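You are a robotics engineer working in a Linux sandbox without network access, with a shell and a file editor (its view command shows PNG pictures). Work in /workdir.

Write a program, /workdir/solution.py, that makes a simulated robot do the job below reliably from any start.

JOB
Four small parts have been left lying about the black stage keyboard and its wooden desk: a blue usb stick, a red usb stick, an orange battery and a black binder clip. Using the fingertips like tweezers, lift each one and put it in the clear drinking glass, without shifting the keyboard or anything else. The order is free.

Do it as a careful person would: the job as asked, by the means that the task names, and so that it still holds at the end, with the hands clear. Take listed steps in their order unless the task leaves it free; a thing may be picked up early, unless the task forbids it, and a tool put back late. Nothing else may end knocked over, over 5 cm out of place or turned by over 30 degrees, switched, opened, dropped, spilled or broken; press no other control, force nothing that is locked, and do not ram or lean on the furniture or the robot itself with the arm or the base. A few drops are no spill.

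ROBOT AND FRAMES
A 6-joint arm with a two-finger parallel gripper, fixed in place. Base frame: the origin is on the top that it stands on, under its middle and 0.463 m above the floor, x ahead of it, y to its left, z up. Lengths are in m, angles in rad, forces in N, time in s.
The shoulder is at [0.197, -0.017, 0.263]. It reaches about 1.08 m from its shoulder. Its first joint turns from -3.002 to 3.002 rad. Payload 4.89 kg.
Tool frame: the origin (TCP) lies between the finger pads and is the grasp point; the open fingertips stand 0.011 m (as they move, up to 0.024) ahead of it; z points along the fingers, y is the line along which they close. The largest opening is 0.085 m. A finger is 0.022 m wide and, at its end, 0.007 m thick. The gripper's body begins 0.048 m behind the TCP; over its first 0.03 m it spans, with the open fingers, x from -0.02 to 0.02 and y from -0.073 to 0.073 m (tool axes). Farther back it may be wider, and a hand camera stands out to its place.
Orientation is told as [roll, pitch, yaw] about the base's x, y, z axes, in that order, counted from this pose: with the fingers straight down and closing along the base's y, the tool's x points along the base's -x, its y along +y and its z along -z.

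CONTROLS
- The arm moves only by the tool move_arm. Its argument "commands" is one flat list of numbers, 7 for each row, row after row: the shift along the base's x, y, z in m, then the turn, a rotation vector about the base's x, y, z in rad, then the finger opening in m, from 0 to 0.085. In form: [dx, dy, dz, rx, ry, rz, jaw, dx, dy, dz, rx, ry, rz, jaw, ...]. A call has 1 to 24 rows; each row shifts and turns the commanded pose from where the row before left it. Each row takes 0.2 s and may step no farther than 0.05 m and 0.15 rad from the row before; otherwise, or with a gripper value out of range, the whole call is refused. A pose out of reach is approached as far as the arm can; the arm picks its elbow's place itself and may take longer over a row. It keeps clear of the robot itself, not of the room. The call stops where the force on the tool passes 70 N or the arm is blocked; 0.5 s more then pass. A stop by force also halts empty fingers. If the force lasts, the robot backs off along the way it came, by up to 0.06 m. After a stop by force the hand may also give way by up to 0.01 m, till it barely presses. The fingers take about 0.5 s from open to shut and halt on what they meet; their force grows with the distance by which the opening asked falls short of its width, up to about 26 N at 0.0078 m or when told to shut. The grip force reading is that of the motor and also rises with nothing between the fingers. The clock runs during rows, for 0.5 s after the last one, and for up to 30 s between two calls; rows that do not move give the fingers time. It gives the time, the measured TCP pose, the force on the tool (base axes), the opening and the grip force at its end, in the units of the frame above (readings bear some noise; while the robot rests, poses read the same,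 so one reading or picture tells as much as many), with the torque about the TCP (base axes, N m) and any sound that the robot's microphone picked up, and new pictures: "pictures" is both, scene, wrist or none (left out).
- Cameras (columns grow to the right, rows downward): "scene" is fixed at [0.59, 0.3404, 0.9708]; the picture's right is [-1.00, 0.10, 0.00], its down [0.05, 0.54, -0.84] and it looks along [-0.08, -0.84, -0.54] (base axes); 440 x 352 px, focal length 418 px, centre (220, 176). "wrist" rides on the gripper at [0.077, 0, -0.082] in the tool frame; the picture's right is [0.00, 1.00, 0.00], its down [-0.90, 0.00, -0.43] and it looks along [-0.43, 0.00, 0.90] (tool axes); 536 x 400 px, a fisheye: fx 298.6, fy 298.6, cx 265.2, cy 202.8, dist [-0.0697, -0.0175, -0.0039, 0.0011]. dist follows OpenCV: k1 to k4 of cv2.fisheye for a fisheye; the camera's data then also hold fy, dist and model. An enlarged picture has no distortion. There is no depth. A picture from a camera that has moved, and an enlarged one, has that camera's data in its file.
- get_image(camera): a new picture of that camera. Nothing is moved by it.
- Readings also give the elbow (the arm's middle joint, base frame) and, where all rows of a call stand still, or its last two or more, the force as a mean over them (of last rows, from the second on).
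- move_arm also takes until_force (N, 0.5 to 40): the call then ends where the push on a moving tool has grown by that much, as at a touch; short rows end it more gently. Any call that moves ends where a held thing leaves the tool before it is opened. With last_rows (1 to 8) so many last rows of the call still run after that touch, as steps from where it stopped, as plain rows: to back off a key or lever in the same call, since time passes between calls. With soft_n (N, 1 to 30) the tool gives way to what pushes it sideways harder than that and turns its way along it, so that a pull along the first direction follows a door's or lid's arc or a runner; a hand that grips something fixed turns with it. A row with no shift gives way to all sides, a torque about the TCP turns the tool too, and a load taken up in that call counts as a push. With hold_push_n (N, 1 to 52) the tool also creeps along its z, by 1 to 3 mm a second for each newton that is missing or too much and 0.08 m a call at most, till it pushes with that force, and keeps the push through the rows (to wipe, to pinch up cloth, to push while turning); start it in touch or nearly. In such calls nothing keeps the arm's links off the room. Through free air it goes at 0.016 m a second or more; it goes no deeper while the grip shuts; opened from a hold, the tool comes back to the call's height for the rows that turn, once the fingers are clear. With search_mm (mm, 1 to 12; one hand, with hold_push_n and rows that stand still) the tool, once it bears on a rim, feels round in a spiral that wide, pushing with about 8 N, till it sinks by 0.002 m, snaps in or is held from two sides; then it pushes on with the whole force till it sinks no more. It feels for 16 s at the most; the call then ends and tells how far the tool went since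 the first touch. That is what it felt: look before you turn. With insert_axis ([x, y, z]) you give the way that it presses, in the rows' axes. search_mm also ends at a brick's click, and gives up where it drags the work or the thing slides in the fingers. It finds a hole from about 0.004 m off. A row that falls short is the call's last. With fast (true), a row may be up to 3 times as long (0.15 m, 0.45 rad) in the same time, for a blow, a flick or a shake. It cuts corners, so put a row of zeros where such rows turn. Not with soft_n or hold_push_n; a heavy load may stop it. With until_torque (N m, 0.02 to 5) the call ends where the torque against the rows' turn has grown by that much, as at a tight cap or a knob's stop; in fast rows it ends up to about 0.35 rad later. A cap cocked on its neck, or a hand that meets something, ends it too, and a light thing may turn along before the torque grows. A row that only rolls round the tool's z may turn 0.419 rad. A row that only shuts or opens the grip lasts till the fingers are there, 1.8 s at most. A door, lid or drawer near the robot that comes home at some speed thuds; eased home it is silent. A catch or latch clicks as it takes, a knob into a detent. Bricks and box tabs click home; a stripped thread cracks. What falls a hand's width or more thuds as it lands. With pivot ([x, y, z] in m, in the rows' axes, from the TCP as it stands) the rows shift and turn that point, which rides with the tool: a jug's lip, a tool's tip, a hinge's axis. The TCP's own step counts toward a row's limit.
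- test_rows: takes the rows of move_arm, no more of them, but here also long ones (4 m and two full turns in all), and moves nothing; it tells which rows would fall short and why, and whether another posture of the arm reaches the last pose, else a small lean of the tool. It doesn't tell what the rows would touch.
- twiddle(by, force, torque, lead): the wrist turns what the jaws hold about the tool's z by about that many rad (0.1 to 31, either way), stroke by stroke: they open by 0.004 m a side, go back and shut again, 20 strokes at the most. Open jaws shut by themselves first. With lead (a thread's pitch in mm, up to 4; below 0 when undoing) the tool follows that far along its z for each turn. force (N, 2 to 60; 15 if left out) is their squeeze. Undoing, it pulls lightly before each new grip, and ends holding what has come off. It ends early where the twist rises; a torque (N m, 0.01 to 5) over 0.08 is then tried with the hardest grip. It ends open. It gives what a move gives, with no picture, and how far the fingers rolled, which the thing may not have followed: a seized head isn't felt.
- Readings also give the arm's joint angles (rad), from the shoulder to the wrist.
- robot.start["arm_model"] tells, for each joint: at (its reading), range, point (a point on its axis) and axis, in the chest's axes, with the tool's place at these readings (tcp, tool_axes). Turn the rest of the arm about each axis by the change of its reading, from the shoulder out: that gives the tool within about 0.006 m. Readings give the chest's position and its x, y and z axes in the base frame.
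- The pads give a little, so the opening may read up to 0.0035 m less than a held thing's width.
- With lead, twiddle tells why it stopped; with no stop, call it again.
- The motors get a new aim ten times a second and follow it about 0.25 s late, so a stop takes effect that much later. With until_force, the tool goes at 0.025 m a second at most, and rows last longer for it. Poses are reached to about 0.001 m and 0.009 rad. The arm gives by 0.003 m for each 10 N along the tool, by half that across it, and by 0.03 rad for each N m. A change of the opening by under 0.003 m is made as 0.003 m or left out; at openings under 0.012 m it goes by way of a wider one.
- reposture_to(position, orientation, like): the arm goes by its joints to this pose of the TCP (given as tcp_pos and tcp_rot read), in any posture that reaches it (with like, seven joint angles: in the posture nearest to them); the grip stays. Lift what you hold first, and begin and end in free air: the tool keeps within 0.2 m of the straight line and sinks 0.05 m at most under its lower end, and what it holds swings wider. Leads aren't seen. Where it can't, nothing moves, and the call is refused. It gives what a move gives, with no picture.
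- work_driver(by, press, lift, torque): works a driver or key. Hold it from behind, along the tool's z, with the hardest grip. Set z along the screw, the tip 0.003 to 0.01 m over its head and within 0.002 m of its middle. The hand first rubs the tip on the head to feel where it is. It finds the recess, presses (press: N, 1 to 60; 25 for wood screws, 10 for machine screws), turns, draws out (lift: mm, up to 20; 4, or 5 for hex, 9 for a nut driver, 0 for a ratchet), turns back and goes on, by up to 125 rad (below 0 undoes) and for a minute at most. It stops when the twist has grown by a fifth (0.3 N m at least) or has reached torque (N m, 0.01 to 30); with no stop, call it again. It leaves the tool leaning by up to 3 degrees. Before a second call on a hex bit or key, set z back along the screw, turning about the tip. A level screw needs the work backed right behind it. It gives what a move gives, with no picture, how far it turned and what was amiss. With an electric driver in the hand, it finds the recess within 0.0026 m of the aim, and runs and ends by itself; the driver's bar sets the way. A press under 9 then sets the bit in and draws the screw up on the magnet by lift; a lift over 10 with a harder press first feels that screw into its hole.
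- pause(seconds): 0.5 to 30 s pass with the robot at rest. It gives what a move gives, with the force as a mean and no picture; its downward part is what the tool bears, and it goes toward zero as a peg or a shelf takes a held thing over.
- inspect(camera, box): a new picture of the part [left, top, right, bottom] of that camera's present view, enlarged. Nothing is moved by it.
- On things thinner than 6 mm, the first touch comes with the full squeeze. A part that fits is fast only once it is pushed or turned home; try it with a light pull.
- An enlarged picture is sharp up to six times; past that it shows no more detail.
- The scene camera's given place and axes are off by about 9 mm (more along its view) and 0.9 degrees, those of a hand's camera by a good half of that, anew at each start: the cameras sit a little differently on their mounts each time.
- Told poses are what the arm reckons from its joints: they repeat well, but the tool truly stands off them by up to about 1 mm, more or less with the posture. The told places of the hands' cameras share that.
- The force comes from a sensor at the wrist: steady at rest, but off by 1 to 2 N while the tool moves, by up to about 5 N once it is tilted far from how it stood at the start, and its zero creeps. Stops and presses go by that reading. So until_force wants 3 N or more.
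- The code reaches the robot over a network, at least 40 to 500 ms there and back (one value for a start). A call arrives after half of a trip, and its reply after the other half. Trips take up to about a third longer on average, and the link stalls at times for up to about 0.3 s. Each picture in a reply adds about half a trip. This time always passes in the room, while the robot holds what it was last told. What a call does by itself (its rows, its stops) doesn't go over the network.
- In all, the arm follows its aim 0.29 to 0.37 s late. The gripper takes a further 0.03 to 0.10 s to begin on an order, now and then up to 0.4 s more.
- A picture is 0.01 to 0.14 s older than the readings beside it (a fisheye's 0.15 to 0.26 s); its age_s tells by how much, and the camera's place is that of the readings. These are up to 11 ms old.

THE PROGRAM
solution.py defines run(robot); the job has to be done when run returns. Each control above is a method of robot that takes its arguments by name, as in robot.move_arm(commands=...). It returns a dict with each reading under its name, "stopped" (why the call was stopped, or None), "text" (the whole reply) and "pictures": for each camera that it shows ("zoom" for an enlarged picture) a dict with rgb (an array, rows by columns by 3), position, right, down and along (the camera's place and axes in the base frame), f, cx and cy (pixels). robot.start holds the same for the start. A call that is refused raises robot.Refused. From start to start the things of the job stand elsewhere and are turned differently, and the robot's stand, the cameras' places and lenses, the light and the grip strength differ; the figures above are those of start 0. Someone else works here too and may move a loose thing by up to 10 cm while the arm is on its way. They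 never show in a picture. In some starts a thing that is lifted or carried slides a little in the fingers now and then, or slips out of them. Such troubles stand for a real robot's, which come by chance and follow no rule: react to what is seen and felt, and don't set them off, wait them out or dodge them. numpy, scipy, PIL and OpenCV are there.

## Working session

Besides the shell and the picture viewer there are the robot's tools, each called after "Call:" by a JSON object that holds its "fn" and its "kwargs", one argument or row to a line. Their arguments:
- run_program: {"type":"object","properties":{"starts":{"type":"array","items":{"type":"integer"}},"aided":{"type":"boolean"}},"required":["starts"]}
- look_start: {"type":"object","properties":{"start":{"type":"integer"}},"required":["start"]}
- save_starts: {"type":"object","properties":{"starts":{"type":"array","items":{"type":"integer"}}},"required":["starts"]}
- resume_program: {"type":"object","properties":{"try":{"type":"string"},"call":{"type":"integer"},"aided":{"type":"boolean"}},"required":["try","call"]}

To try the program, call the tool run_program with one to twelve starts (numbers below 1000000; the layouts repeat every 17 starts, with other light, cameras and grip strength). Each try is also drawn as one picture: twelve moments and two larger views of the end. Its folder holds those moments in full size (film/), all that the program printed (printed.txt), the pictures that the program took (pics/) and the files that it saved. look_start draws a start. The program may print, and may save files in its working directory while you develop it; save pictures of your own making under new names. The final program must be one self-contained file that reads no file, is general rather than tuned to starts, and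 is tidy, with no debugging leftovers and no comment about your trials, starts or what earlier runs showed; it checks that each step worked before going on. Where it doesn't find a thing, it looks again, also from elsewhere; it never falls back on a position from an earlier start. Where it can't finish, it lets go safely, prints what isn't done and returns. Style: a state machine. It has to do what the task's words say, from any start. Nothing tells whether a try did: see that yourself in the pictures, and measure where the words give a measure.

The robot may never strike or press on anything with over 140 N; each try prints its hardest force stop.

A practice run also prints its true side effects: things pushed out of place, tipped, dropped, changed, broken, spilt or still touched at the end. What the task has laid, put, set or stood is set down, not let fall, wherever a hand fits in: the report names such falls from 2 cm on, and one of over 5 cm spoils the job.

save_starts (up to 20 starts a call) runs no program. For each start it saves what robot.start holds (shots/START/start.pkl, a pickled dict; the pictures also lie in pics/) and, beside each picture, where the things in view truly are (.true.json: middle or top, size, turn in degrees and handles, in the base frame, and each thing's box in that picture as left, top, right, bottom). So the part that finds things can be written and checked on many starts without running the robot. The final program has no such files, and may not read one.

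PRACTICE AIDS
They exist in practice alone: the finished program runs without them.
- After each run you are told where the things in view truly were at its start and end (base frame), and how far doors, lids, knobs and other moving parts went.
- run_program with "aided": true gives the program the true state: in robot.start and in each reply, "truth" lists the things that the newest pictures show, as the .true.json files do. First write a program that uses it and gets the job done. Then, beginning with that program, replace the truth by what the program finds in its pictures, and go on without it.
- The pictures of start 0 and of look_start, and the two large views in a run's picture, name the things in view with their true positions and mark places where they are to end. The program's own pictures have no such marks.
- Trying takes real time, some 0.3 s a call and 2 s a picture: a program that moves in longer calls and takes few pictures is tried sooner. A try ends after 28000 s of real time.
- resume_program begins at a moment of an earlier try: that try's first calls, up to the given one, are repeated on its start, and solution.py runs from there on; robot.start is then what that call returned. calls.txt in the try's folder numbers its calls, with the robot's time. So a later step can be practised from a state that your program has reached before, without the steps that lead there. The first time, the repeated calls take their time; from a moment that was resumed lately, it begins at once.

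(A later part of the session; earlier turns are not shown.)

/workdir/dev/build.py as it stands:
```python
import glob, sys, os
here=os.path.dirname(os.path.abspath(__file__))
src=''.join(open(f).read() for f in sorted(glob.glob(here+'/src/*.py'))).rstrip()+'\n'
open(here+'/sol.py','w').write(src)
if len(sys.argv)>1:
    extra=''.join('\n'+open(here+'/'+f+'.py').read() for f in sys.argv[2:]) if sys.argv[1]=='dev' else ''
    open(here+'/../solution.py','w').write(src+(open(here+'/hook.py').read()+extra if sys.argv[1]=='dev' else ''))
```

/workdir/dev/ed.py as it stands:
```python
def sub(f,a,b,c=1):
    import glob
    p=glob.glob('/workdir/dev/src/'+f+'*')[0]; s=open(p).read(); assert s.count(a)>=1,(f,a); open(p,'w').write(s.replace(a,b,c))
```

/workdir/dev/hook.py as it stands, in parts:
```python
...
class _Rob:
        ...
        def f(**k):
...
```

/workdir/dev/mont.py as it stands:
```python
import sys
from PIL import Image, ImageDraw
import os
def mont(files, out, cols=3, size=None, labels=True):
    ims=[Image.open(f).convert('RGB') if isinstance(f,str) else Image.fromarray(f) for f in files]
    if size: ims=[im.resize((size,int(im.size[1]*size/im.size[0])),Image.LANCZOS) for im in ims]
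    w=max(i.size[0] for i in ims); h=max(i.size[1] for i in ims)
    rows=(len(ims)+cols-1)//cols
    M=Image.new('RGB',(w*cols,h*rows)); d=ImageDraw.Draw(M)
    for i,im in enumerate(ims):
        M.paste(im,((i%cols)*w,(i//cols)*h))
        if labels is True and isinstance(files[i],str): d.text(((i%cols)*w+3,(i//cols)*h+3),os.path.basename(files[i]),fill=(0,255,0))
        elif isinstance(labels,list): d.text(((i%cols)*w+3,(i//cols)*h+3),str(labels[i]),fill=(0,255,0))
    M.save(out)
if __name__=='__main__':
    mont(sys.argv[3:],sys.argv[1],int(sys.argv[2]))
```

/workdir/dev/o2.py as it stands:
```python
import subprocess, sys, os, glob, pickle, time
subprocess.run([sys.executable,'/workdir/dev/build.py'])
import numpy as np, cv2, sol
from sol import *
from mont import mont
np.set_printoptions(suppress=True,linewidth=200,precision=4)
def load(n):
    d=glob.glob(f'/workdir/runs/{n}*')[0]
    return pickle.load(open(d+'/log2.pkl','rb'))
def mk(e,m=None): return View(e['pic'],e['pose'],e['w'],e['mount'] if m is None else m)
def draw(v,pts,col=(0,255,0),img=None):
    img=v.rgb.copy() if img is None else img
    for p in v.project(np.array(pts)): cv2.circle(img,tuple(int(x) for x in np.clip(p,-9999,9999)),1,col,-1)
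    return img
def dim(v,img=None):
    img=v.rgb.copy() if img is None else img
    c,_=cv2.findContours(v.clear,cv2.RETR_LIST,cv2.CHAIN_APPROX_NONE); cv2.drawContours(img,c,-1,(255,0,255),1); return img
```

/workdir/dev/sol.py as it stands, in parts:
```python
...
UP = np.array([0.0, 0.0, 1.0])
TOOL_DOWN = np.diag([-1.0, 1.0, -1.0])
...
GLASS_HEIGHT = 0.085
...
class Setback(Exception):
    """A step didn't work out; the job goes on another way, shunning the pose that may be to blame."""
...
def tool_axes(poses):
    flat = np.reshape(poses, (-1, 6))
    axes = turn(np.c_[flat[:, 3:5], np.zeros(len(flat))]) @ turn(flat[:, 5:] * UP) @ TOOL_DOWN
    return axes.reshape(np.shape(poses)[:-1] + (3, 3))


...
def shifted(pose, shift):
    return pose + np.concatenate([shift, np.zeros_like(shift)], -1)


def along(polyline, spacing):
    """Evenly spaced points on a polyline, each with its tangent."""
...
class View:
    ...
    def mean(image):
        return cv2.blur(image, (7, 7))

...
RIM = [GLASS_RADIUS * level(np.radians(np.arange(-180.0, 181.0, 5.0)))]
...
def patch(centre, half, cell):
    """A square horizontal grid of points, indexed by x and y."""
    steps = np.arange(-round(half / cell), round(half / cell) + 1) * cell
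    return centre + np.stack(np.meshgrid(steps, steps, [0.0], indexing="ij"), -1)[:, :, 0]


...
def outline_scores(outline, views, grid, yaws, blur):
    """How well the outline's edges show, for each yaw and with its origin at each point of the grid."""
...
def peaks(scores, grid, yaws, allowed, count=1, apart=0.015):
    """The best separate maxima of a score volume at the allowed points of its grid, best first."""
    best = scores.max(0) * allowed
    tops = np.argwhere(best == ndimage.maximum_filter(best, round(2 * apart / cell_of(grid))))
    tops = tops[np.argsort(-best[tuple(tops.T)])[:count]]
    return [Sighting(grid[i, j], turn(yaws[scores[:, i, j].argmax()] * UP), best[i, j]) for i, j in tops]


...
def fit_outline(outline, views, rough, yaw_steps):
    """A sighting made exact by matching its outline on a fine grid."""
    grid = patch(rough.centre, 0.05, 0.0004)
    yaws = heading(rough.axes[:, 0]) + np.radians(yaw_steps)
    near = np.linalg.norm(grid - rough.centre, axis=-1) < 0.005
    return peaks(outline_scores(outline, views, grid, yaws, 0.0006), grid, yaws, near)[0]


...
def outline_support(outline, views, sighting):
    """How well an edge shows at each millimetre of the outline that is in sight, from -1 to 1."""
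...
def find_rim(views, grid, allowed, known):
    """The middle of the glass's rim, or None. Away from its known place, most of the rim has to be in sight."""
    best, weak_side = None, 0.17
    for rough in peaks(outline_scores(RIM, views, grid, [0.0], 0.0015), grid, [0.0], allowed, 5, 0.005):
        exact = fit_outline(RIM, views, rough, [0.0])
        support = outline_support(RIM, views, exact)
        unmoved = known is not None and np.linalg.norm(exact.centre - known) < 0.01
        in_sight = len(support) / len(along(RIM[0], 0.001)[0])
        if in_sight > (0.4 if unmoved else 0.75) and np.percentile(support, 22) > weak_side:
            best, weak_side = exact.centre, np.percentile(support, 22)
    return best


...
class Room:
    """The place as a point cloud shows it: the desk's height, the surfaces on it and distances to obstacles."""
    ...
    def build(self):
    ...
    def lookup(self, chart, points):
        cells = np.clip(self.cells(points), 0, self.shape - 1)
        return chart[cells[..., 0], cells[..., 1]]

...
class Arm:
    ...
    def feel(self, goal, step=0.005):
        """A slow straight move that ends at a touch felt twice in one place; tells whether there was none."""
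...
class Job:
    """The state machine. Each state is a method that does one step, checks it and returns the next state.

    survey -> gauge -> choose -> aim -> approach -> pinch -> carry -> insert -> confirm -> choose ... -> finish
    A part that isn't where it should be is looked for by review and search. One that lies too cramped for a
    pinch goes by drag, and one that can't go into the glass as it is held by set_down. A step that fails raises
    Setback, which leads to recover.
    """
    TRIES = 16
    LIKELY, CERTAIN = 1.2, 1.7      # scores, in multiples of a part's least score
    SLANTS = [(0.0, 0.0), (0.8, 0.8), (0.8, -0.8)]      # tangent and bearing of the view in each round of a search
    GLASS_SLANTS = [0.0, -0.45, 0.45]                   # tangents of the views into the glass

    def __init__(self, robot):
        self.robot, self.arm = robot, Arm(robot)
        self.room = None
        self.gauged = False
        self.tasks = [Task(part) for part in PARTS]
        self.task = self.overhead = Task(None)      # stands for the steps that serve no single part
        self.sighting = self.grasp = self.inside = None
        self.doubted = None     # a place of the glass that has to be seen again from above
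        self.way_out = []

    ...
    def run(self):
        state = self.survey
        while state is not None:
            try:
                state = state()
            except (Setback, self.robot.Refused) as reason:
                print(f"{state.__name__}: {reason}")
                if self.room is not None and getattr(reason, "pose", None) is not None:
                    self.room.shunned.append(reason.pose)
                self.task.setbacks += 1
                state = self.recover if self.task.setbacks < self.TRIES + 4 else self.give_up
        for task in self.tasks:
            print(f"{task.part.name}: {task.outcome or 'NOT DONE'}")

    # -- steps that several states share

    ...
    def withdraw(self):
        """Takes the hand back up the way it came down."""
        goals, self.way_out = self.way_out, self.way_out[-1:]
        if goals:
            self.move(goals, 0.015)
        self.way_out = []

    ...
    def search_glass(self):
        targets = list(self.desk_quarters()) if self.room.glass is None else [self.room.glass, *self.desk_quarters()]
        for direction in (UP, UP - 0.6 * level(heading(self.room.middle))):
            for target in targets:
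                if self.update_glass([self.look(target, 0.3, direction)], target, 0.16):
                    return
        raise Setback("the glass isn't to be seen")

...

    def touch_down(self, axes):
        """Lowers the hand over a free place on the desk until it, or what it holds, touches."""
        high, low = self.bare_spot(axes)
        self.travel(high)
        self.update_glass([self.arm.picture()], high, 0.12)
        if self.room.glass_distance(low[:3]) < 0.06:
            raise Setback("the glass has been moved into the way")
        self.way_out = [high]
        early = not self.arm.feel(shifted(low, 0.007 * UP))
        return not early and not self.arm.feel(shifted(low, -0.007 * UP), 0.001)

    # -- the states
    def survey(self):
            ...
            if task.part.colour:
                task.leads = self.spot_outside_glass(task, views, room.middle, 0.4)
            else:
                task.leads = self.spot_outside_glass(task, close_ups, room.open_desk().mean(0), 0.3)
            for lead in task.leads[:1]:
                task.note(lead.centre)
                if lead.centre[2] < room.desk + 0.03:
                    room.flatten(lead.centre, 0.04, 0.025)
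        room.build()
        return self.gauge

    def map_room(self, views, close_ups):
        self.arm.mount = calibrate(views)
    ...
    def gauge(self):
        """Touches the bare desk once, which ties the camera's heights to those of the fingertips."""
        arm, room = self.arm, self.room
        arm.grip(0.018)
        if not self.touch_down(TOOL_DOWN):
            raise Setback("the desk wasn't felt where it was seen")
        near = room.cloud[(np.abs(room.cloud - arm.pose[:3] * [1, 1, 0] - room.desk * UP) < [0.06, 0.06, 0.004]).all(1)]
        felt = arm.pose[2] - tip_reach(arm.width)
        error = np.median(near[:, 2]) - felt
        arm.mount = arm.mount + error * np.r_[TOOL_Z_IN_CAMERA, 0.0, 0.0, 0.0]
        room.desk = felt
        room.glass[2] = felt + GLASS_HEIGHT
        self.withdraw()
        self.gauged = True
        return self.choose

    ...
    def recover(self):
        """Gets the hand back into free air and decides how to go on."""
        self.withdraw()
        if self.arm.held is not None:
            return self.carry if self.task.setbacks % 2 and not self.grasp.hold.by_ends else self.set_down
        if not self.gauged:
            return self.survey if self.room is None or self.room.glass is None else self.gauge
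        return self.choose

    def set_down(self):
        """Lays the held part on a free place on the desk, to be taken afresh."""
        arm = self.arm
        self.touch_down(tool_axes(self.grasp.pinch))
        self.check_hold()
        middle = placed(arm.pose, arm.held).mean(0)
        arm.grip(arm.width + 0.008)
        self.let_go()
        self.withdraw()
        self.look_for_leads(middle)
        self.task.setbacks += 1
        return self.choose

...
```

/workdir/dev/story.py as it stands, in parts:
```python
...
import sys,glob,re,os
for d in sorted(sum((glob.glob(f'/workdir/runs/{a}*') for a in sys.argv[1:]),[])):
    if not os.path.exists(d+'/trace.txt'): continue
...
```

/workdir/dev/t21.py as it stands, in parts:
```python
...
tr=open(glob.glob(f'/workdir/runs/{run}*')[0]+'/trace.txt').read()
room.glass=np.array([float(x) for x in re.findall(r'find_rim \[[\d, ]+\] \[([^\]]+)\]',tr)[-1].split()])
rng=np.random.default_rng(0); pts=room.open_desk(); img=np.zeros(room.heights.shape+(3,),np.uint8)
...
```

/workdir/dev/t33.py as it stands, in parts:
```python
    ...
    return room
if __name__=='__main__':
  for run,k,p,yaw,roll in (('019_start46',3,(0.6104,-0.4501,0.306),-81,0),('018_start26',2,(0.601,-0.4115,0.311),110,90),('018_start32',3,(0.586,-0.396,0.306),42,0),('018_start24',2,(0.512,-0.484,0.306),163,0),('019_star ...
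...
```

```bash
cd /workdir; cut -c1-220 runs/024_start70/trace.txt | head -70; python dev/story.py 024
```

```text
[0.0 c0 r0] == survey  [ 0.3868  0.0278  0.6481  0.     -0.      0.    ] w 0.0852
[21.2 c13 r56]    calibrate [3, 4, 5] [-0.0023 -0.0011 -0.0011 -0.0038  0.0047 -0.0032] 1.8s
[48.2 c26 r116]    plan_view  [ 0.239  -0.5334  0.6478 -0.     -0.25   -3.2266] 0.0s
[51.6 c29 r127]    plan_view  [ 0.3415 -0.5922  0.6668 -0.3536 -0.3536 -2.1759] 0.0s
[51.6 c29 r127]    plan_route  [ 0.2736 -0.5484  0.6637 -0.0785 -0.2349 -2.9204] [ 0.3221 -0.575   0.6673 -0.2634 -0.2515 -2.27  ] 0.2s
[55.9 c32 r139]    plan_view  [ 0.416  -0.5876  0.6715 -0.     -0.75   -0.908 ] 0.0s
[60.8 c35 r152]    plan_view  [ 0.5704 -0.3117  0.6565 -0.25    0.      0.1698] 0.0s
[65.7 c38 r172]    calibrate [14, 16, 18] [-0.0028 -0.0052 -0.0004 -0.0076  0.0037 -0.002 ] 7.0s
[65.7 c38 r202]    find_rim [14, 16, 18] [ 0.5277 -0.3843  0.3872] 3.0s
[65.7 c38 r210]    spot [15, 17, 19] ([ 0.357  -0.4589  0.3107] [   0.     0.  -130.8] 0.67) ([ 0.321  -0.4929  0.3107] [ 0.  0. 43.] 0.38) ([ 0.341  -0.4809  0.3107] [  0.    0.  -44.9] 0.32) 8.4s
[65.7 c38 r212]    spot [14, 16, 18] ([ 0.4396 -0.6542  0.3172] [  0.   0. 144.] 0.18) ([ 0.2676 -0.5262  0.3052] [ 0.  0. 12.] 0.06) ([ 0.5436 -0.6022  0.3052] [  0.   0. 108.] 0.04) 1.2s
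[65.7 c38 r213]    spot [14, 16, 18] ([ 0.6736 -0.2742  0.4252] [ 0.  0. 48.] 0.20) ([ 0.7456 -0.1282  0.3972] [ 0.  0. 84.] 0.03) ([ 0.8856 -0.2382  0.3972] [  0.   0. 156.] 0.02) 0.9s
[65.7 c38 r213]    spot [14, 16, 18] ([ 0.7896 -0.1922  0.4052] [ 0.  0. 36.] 0.23) ([ 0.5416 -0.5742  0.3052] [  0.   0. 108.] 0.02) ([ 0.5216 -0.5022  0.3052] [  0.   0. 132.] 0.02) 0.8s
[65.7 c38 r214] == gauge  [ 0.5706 -0.3113  0.6574 -0.2472  0.0006  0.1619] w 0.0852
[98.4 c39 r264]    grip 0.018 -> 0.0185 F 0.1 [-0.7, -0.2, 0.7]
[101.5 c41 r272]    find_rim [20] None 0.3s
[101.5 c42 r280]    !! stopped in row 13: the force on the tool changed by as much as was asked; the commanded pose now lies on the row's line, as far along as the tool got
[105.5 c43 r282]    !! stopped in row 3: the force on the tool changed by as much as was asked; the commanded pose now lies on the row's line, as far along as the tool got
[106.8 c44 r285]    !! stopped in row 3: the force on the tool changed by as much as was asked; the commanded pose now lies on the row's line, as far along as the tool got
[108.2 c44 r285]    feel False err mm [ 0.7  0.3 34.5 -2.   2.  -3. ] z 0.3678 F [0.2, 0.3, -0.3]
[108.2 c44 r285]    EXC Setback("the desk wasn't felt where it was seen")
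[108.2 c44 r285] == recover  [ 0.4423 -0.4679  0.3678 -0.002   0.002  -0.003 ] w 0.0185
[110.4 c45 r289] == gauge  [ 0.4415 -0.4686  0.4291 -0.002  -0.007   0.005 ] w 0.0185
[112.1 c46 r291]    grip 0.018 -> 0.0185 F 0.2 [-0.2, 0.0, -0.6]
[113.9 c48 r297]    find_rim [21] None 0.3s
[113.9 c49 r304]    !! stopped in row 15: the force on the tool changed by as much as was asked; the commanded pose now lies on the row's line, as far along as the tool got
[118.3 c50 r307]    !! stopped in row 3: the force on the tool changed by as much as was asked; the commanded pose now lies on the row's line, as far along as the tool got
[119.8 c51 r310]    !! stopped in row 4: the force on the tool changed by as much as was asked; the commanded pose now lies on the row's line, as far along as the tool got
[121.2 c51 r310]    feel False err mm [ 0.4 -0.2 25.   0.   2.  -4. ] z 0.3583 F [-0.2, 0.5, -0.1]
[121.2 c51 r310]    EXC Setback("the desk wasn't felt where it was seen")
[121.2 c51 r310] == recover  [ 0.442  -0.4684  0.3583  0.      0.002  -0.004 ] w 0.0185
[123.4 c52 r313] == gauge  [ 0.4412 -0.4683  0.4294 -0.      0.001   0.005 ] w 0.0185
[125.0 c53 r316]    grip 0.018 -> 0.0185 F 0.0 [-0.2, 0.1, -0.8]
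[126.9 c55 r321]    find_rim [22] None 0.3s
[126.9 c56 r330]    !! stopped in row 17: the force on the tool changed by as much as was asked; the commanded pose now lies on the row's line, as far along as the tool got
[131.7 c57 r334]    !! stopped in row 4: the force on the tool changed by as much as was asked; the commanded pose now lies on the row's line, as far along as the tool got
[133.2 c58 r337]    !! stopped in row 3: the force on the tool changed by as much as was asked; the commanded pose now lies on the row's line, as far along as the tool got
[134.5 c58 r337]    feel False err mm [ 0.3  0.  12.3 -0.   1.   5. ] z 0.3456 F [-0.2, 0.1, -0.2]
[134.5 c58 r337]    EXC Setback("the desk wasn't felt where it was seen")
[134.5 c58 r337] == recover  [ 0.4419 -0.4682  0.3456 -0.      0.001   0.005 ] w 0.0185
[136.9 c59 r341] == gauge  [ 0.4415 -0.4682  0.4301 -0.001   0.     -0.003 ] w 0.0185
[138.5 c60 r344]    grip 0.018 -> 0.0185 F 0.0 [0.0, 0.2, -0.8]
[140.3 c62 r350]    find_rim [23] None 0.2s
[140.3 c63 r360]    !! stopped in row 20: the force on the tool changed by as much as was asked; the commanded pose now lies on the row's line, as far along as the tool got
[145.7 c64 r363]    !! stopped in row 3: the force on the tool changed by as much as was asked; the commanded pose now lies on the row's line, as far along as the tool got
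[147.0 c65 r366]    !! stopped in row 2: the force on the tool changed by as much as was asked; the commanded pose now lies on the row's line, as far along as the tool got
[148.2 c65 r366]    feel False err mm [ 0.3 -0.4  5.7 -1.  -0.   5. ] z 0.339 F [0.0, 0.3, 0.8]
[148.2 c65 r366]    EXC Setback("the desk wasn't felt where it was seen")
[148.2 c65 r366] == recover  [ 0.4419 -0.4686  0.339  -0.001  -0.      0.005 ] w 0.0185
[150.8 c66 r371] == gauge  [ 0.4416 -0.468   0.4295 -0.003   0.     -0.003 ] w 0.0185
[152.4 c67 r374]    grip 0.018 -> 0.0185 F 0.0 [-0.2, 0.2, -0.5]
[154.3 c69 r380]    find_rim [24] None 0.3s
[154.3 c70 r389]    !! stopped in row 21: the force on the tool changed by as much as was asked; the commanded pose now lies on the row's line, as far along as the tool got
[159.8 c71 r393]    !! stopped in row 2: the force on the tool changed by as much as was asked; the commanded pose now lies on the row's line, as far along as the tool got
[161.0 c71 r393]    feel False err mm [ 0.2 -0.3  5.7 -2.  -0.   5. ] z 0.339 F [0.1, 0.3, 1.2]
[161.0 c71 r393]    EXC Setback("the desk wasn't felt where it was seen")
[161.0 c71 r393] == recover  [ 0.4418 -0.4685  0.339  -0.002  -0.      0.005 ] w 0.0185
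[163.6 c72 r399] == gauge  [ 0.4415 -0.4685  0.4295 -0.     -0.001  -0.002 ] w 0.0185
[165.2 c73 r402]    grip 0.018 -> 0.0185 F 0.0 [0.0, 0.3, -0.3]
[167.0 c75 r408]    find_rim [25] None 0.3s
[167.0 c76 r417]    !! stopped in row 21: the force on the tool changed by as much as was asked; the commanded pose now lies on the row's line, as far along as the tool got
[172.6 c77 r420]    !! stopped in row 2: the force on the tool changed by as much as was asked; the commanded pose now lies on the row's line, as far along as the tool got
[173.7 c77 r420]    feel False err mm [ 0.4 -0.7  5.6  2.  -2.   7. ] z 0.3389 F [-0.5, 0.0, 1.1]
[173.7 c77 r420]    EXC Setback("the desk wasn't felt where it was seen")
[173.7 c77 r420] == recover  [ 0.442  -0.4689  0.3389  0.002  -0.002   0.007 ] w 0.0185
[176.4 c78 r426] == gauge  [ 0.4414 -0.4684  0.4294 -0.     -0.002  -0.002 ] w 0.0185
[178.0 c79 r428]    grip 0.018 -> 0.0185 F 0.1 [-0.9, 0.6, -0.1]
[179.8 c81 r434]    find_rim [26] None 0.2s
[179.8 c82 r442]    !! stopped in row 19: the force on the tool changed by as much as was asked; the commanded pose now lies on the row's line, as far along as the tool got
[184.9 c83 r444]    !! stopped in row 3: the force on the tool changed by as much as was asked; the commanded pose now lies on the row's line, as far along as the tool got
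024_start70 <desk wasnt felt where it was c44> <desk wasnt felt where it was c51> <desk wasnt felt where it was c58> <desk wasnt felt where it was c65> <desk wasnt felt where it was c71> <desk wasnt felt where it was c77> <desk wasnt felt where it was c84> <desk wasnt felt where it was c91> <desk wasnt felt where it was c97> <desk wasnt felt where it was c104> <desk wasnt felt where it was c110> <desk wasnt felt where it was c116> <desk wasnt felt where it was c122> <desk wasnt felt where it was c128> <desk wasnt felt where it was c134> <desk wasnt felt where it was c140> <desk wasnt felt where it was c147> <desk wasnt felt where it was c154> <desk wasnt felt where it was c160> <desk wasnt felt where it was c166>
024_start71 
   BIN: P(0.28,-0.56,0.33 l0.0) OK 
   BAT: P(0.40,-0.69,0.33 l0.0) OK 
   BLU: P(0.64,-0.31,0.44 l0.1) OK 
   RED: P(0.75,-0.23,0.42 l0.0) OK
024_start72 
   BIN: P(0.36,-0.48,0.33 l0.0) OK 
   BAT: P(0.44,-0.65,0.33 l0.0) OK 
   BLU: P(0.67,-0.28,0.44 l0.0) OK 
   RED: P(0.79,-0.20,0.42 l0.0) OK
```

```bash
cd /workdir/dev; cat t23.py; python t23.py 024_start70 18 20 21 25; grep -c "find_rim.*None" /workdir/runs/02[134]*/trace.txt | tr '\n' ' '
```

```text
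from o2 import *
ims=[]
for a in sys.argv[1:]:
    if '_' in a: L=load(a)['log']; continue
    n=int(a); v=mk(L[n]); im=cv2.resize(v.rgb,(400,300)); cv2.putText(im,f"{n} {L[n]['tag']}",(5,15),0,.5,(0,255,0),1); ims.append(im)
while len(ims)%3: ims.append(ims[0]*0)
cv2.imwrite('/workdir/pics/a.png',np.vstack([np.hstack(ims[i:i+3]) for i in range(0,len(ims),3)])[...,::-1])
/workdir/runs/021_start46/trace.txt:10 /workdir/runs/021_start47/trace.txt:8 /workdir/runs/021_start48/trace.txt:9 /workdir/runs/021_start49/trace.txt:0 /workdir/runs/021_start50/trace.txt:7 /workdir/runs/021_start51/trace.txt:8 /workdir/runs/021_start52/trace.txt:7 /workdir/runs/021_start53/trace.txt:9 /workdir/runs/021_start54/trace.txt:9 /workdir/runs/021_start55/trace.txt:9 /workdir/runs/021_start56/trace.txt:14 /workdir/runs/021_start57/trace.txt:15 /workdir/runs/023_start58/trace.txt:0 /workdir/runs/023_start59/trace.txt:0 /workdir/runs/023_start60/trace.txt:7 /workdir/runs/023_start61/trace.txt:0 /workdir/runs/023_start62/trace.txt:0 /workdir/runs/023_start63/trace.txt:0 /workdir/runs/023_start64/trace.txt:0 /workdir/runs/023_start65/trace.txt:0 /workdir/runs/023_start66/trace.txt:9 /workdir/runs/023_start67/trace.txt:9 /workdir/runs/023_start68/trace.txt:0 /workdir/runs/023_start69/trace.txt:10 /workdir/runs/024_start70/trace.txt:20 /workdir/runs/024_start71/trace.txt:6 /workdir/runs/024_start72/trace.txt:9 
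```

View /workdir/pics/a.png

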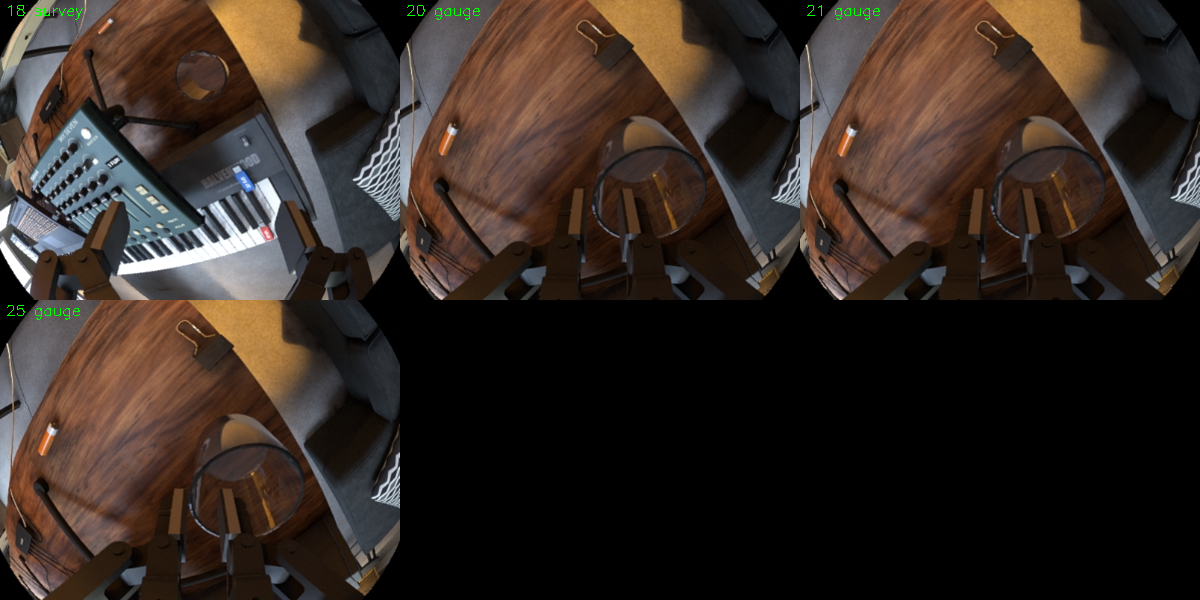

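```bash
cd /workdir/dev; cat > t41.py <<'E'
from o2 import *
import re
from multiprocessing import Pool
def one(d):
    run=os.path.basename(d); out=[]
    try: D=load(run)
    except Exception: return out
    if D['cloud'] is None: return out
    tr=open(d+'/trace.txt').read()
    G=np.array([[float(x) for x in p.split()] for p in re.findall(r'find_rim \[[\d, ]+\] \[([^\]]+)\]',tr)])
    if not len(G): return out
    if '024_start70' in run: G=np.r_[G,[[0.452,-0.434,0.387],[0.457,-0.434,0.387]]]
    room=Room(D['cloud']); room.desk=D['desk']
    for n,e in enumerate(D['log']):
        if e['tag'].split()[0] not in ('gauge','aim','carry','search','set_down') or e['pic'].get('dist') is None: continue
        v=mk(e)
        grid=patch(np.r_[e['pose'][:2],room.desk+GLASS_HEIGHT],0.165,0.0015)
        ok=(room.lookup(room.inland,grid)>0.005)&(room.lookup(room.raised,grid)<0.5)
        for rough in peaks(outline_scores(RIM,[v],grid,[0.0],0.0015),grid,[0.0],ok,5,0.005):
            if rough.score<=0: continue
            ex=fit_outline(RIM,[v],rough,[0.0]); s=outline_support(RIM,[v],ex)
            if len(s)<20: continue
            out.append((run,n,e['tag'].split()[0],len(s)/len(along(RIM[0],0.001)[0]),np.percentile(s,22),s.mean(),np.linalg.norm((G-ex.centre)[:,:2],axis=1).min(),*ex.centre[:2]))
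    return out
if __name__=='__main__':
    ds=sorted(sum((glob.glob(f'/workdir/runs/{a}*') for a in ('018','021','023','024')),[]))
    with Pool(2) as p: R=sum(p.map(one,ds,1),[])
    pickle.dump(R,open('/tmp/t41.pkl','wb')); print(len(R))
E
time python t41.py
```

```text
4470
real	2m26.174s
user	4m39.461s
sys	0m4.254s
```

```bash
cd /workdir/dev; cat > t42.py <<'E'
import pickle,numpy as np
R=pickle.load(open('/tmp/t41.pkl','rb'))
A=np.array([r[3:7] for r in R])
for lo,hi in ((.2,.3),(.3,.4),(.4,.5),(.5,.6),(.6,.75),(.75,1.01)):
    m=(A[:,0]>=lo)&(A[:,0]<hi); t=m&(A[:,3]<0.004); f=m&(A[:,3]>0.012); h=m&~t&~f
    print(lo,hi,'true n',t.sum(),np.percentile(A[t,1],(0,10,25,50)).round(2) if t.any() else '', 'half',h.sum(),np.sort(A[h,1])[-4:].round(2),'false n',f.sum(),np.sort(A[f,1])[-8:].round(2))
for r in R:
    if r[6]>0.012 and r[4]>0.17 and r[3]>0.35: print(r[0],r[1],r[2],np.round(r[3:],3))
for r in R:
    if '024_start70' in r[0] and r[6]<0.012 and r[1]<24: print(r[0],r[1],r[2],np.round(r[3:],3))
E
python t42.py
```

```text
0.2 0.3 true n 7 [0.29 0.36 0.5  0.63] half 2 [0.22 0.6 ] false n 70 [0.21 0.23 0.25 0.27 0.28 0.33 0.46 0.52]
0.3 0.4 true n 21 [0.06 0.21 0.26 0.42] half 3 [0.14 0.24 0.5 ] false n 132 [0.17 0.18 0.23 0.27 0.32 0.32 0.39 0.52]
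0.4 0.5 true n 12 [0.22 0.23 0.29 0.37] half 0 [] false n 198 [0.13 0.15 0.15 0.15 0.16 0.17 0.17 0.23]
0.5 0.6 true n 36 [0.07 0.15 0.32 0.51] half 5 [-0.01  0.01  0.01  0.01] false n 263 [0.07 0.07 0.08 0.09 0.1  0.12 0.14 0.26]
0.6 0.75 true n 144 [0.03 0.17 0.29 0.38] half 15 [0.01 0.02 0.04 0.14] false n 411 [0.07 0.07 0.07 0.07 0.08 0.08 0.11 0.11]
0.75 1.01 true n 265 [-0.04  0.14  0.26  0.42] half 42 [0.   0.01 0.03 0.08] false n 2808 [0.03 0.03 0.04 0.04 0.05 0.06 0.07 0.09]
018_start24 78 aim [ 0.392  0.32   0.526  0.103  0.355 -0.51 ]
018_start31 60 search [ 0.427  0.234  0.435  0.187  0.328 -0.555]
018_start32 32 aim [ 0.354  0.325  0.565  0.027  0.388 -0.428]
021_start52 29 set_down [ 0.427  0.172  0.349  0.078  0.328 -0.476]
021_start55 41 aim [ 0.517  0.258  0.499  0.132  0.42  -0.45 ]
023_start69 35 aim [ 0.444  0.174  0.415  0.262  0.59  -0.665]
024_start70 20 gauge [ 0.722  0.353  0.569  0.001  0.456 -0.433]
024_start70 21 gauge [ 0.726  0.379  0.568  0.002  0.455 -0.433]
024_start70 22 gauge [ 0.733  0.377  0.583  0.002  0.455 -0.434]
024_start70 23 gauge [ 0.733  0.355  0.574  0.003  0.454 -0.434]
```

```bash
cd /workdir/dev; python - <<'E'
from ed import sub
sub('c', "(0.4 if unmoved else 0.75)", "(0.4 if unmoved else 0.6)")
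sub('e', """        for task in self.tasks:
            if task is not self.task and task.outcome is None and task.place is not None:
                free = np.minimum(free, np.linalg.norm((points - task.place)[:, :2], axis=1) - 0.03)
""", """        others = [task.place for task in self.tasks if task is not self.task and task.outcome is None]
        for place in others + room.shunned:
            if place is not None:
                free = np.minimum(free, np.linalg.norm(points[:, :2] - place[:2], axis=1) - 0.03)
""")
sub('e', """    def touch_down(self, axes):
        \"\"\"Lowers the hand over a free place on the desk until it, or what it holds, touches.\"\"\"
""", """    def touch_down(self, axes, early):
        \"\"\"Lowers the hand until it, or what it holds, touches a free place on the desk, at most by so much early.\"\"\"
""")
sub('e', """        early = not self.arm.feel(shifted(low, 0.007 * UP))
        return not early and not self.arm.feel(shifted(low, -0.007 * UP), 0.001)
""", """        if not self.arm.feel(shifted(low, early * UP)) or self.arm.feel(shifted(low, -0.007 * UP), 0.001):
            raise Setback("the desk wasn't felt where it was seen", low)
""")
sub('e', """        if not self.touch_down(TOOL_DOWN):
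            raise Setback("the desk wasn't felt where it was seen")
""", """        self.touch_down(TOOL_DOWN, 0.007)
""")
sub('e', "self.touch_down(tool_axes(self.grasp.pinch))", "self.touch_down(tool_axes(self.grasp.pinch), 0.015)")
sub('e', """        \"\"\"Gets the hand back into free air and decides how to go on.\"\"\"
        self.withdraw()
        if self.arm.held is not None:
            return self.carry if self.task.setbacks % 2 and not self.grasp.hold.by_ends else self.set_down
        if not self.gauged:
            return self.survey if self.room is None or self.room.glass is None else self.gauge
        return self.choose
""", """        \"\"\"Gets the hand back into free air, makes sure of the glass's place and decides how to go on.\"\"\"
        self.withdraw()
        if self.arm.held is not None:
            return self.carry if self.task.setbacks % 2 and not self.grasp.hold.by_ends else self.set_down
        if not self.surveyed:
            return self.survey
        self.search_glass()
        return self.choose if self.gauged else self.gauge
""")
sub('e', "        self.gauged = False\n", "        self.surveyed = self.gauged = False\n")
sub('e', """        room.build()
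        return self.gauge
""", """        room.build()
        self.surveyed = True
        return self.gauge
""")
E
python t23.py 021_start55 39 41 43 018_start31 60 018_start24 78
```

```text
(no output)
```

View /workdir/pics/a.png

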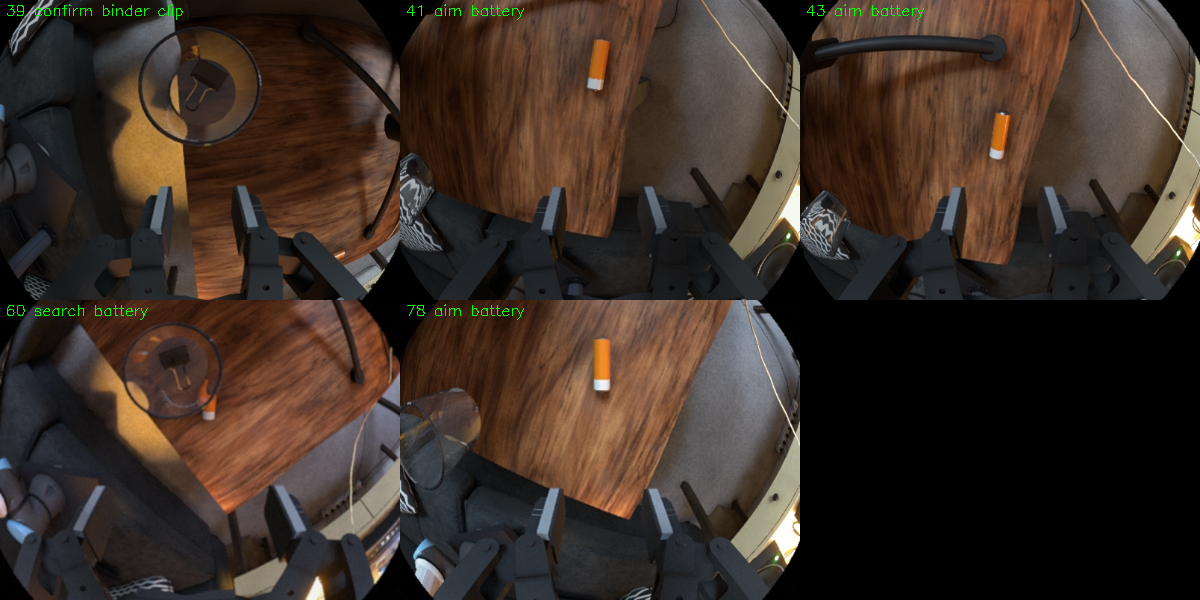

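```bash
cd /workdir/dev; python build.py dev; python -c "import ast;ast.parse(open('/workdir/solution.py').read())"; awk 'length>120' src/*.py; cp -r src src_025
```

```text
(no output)
```

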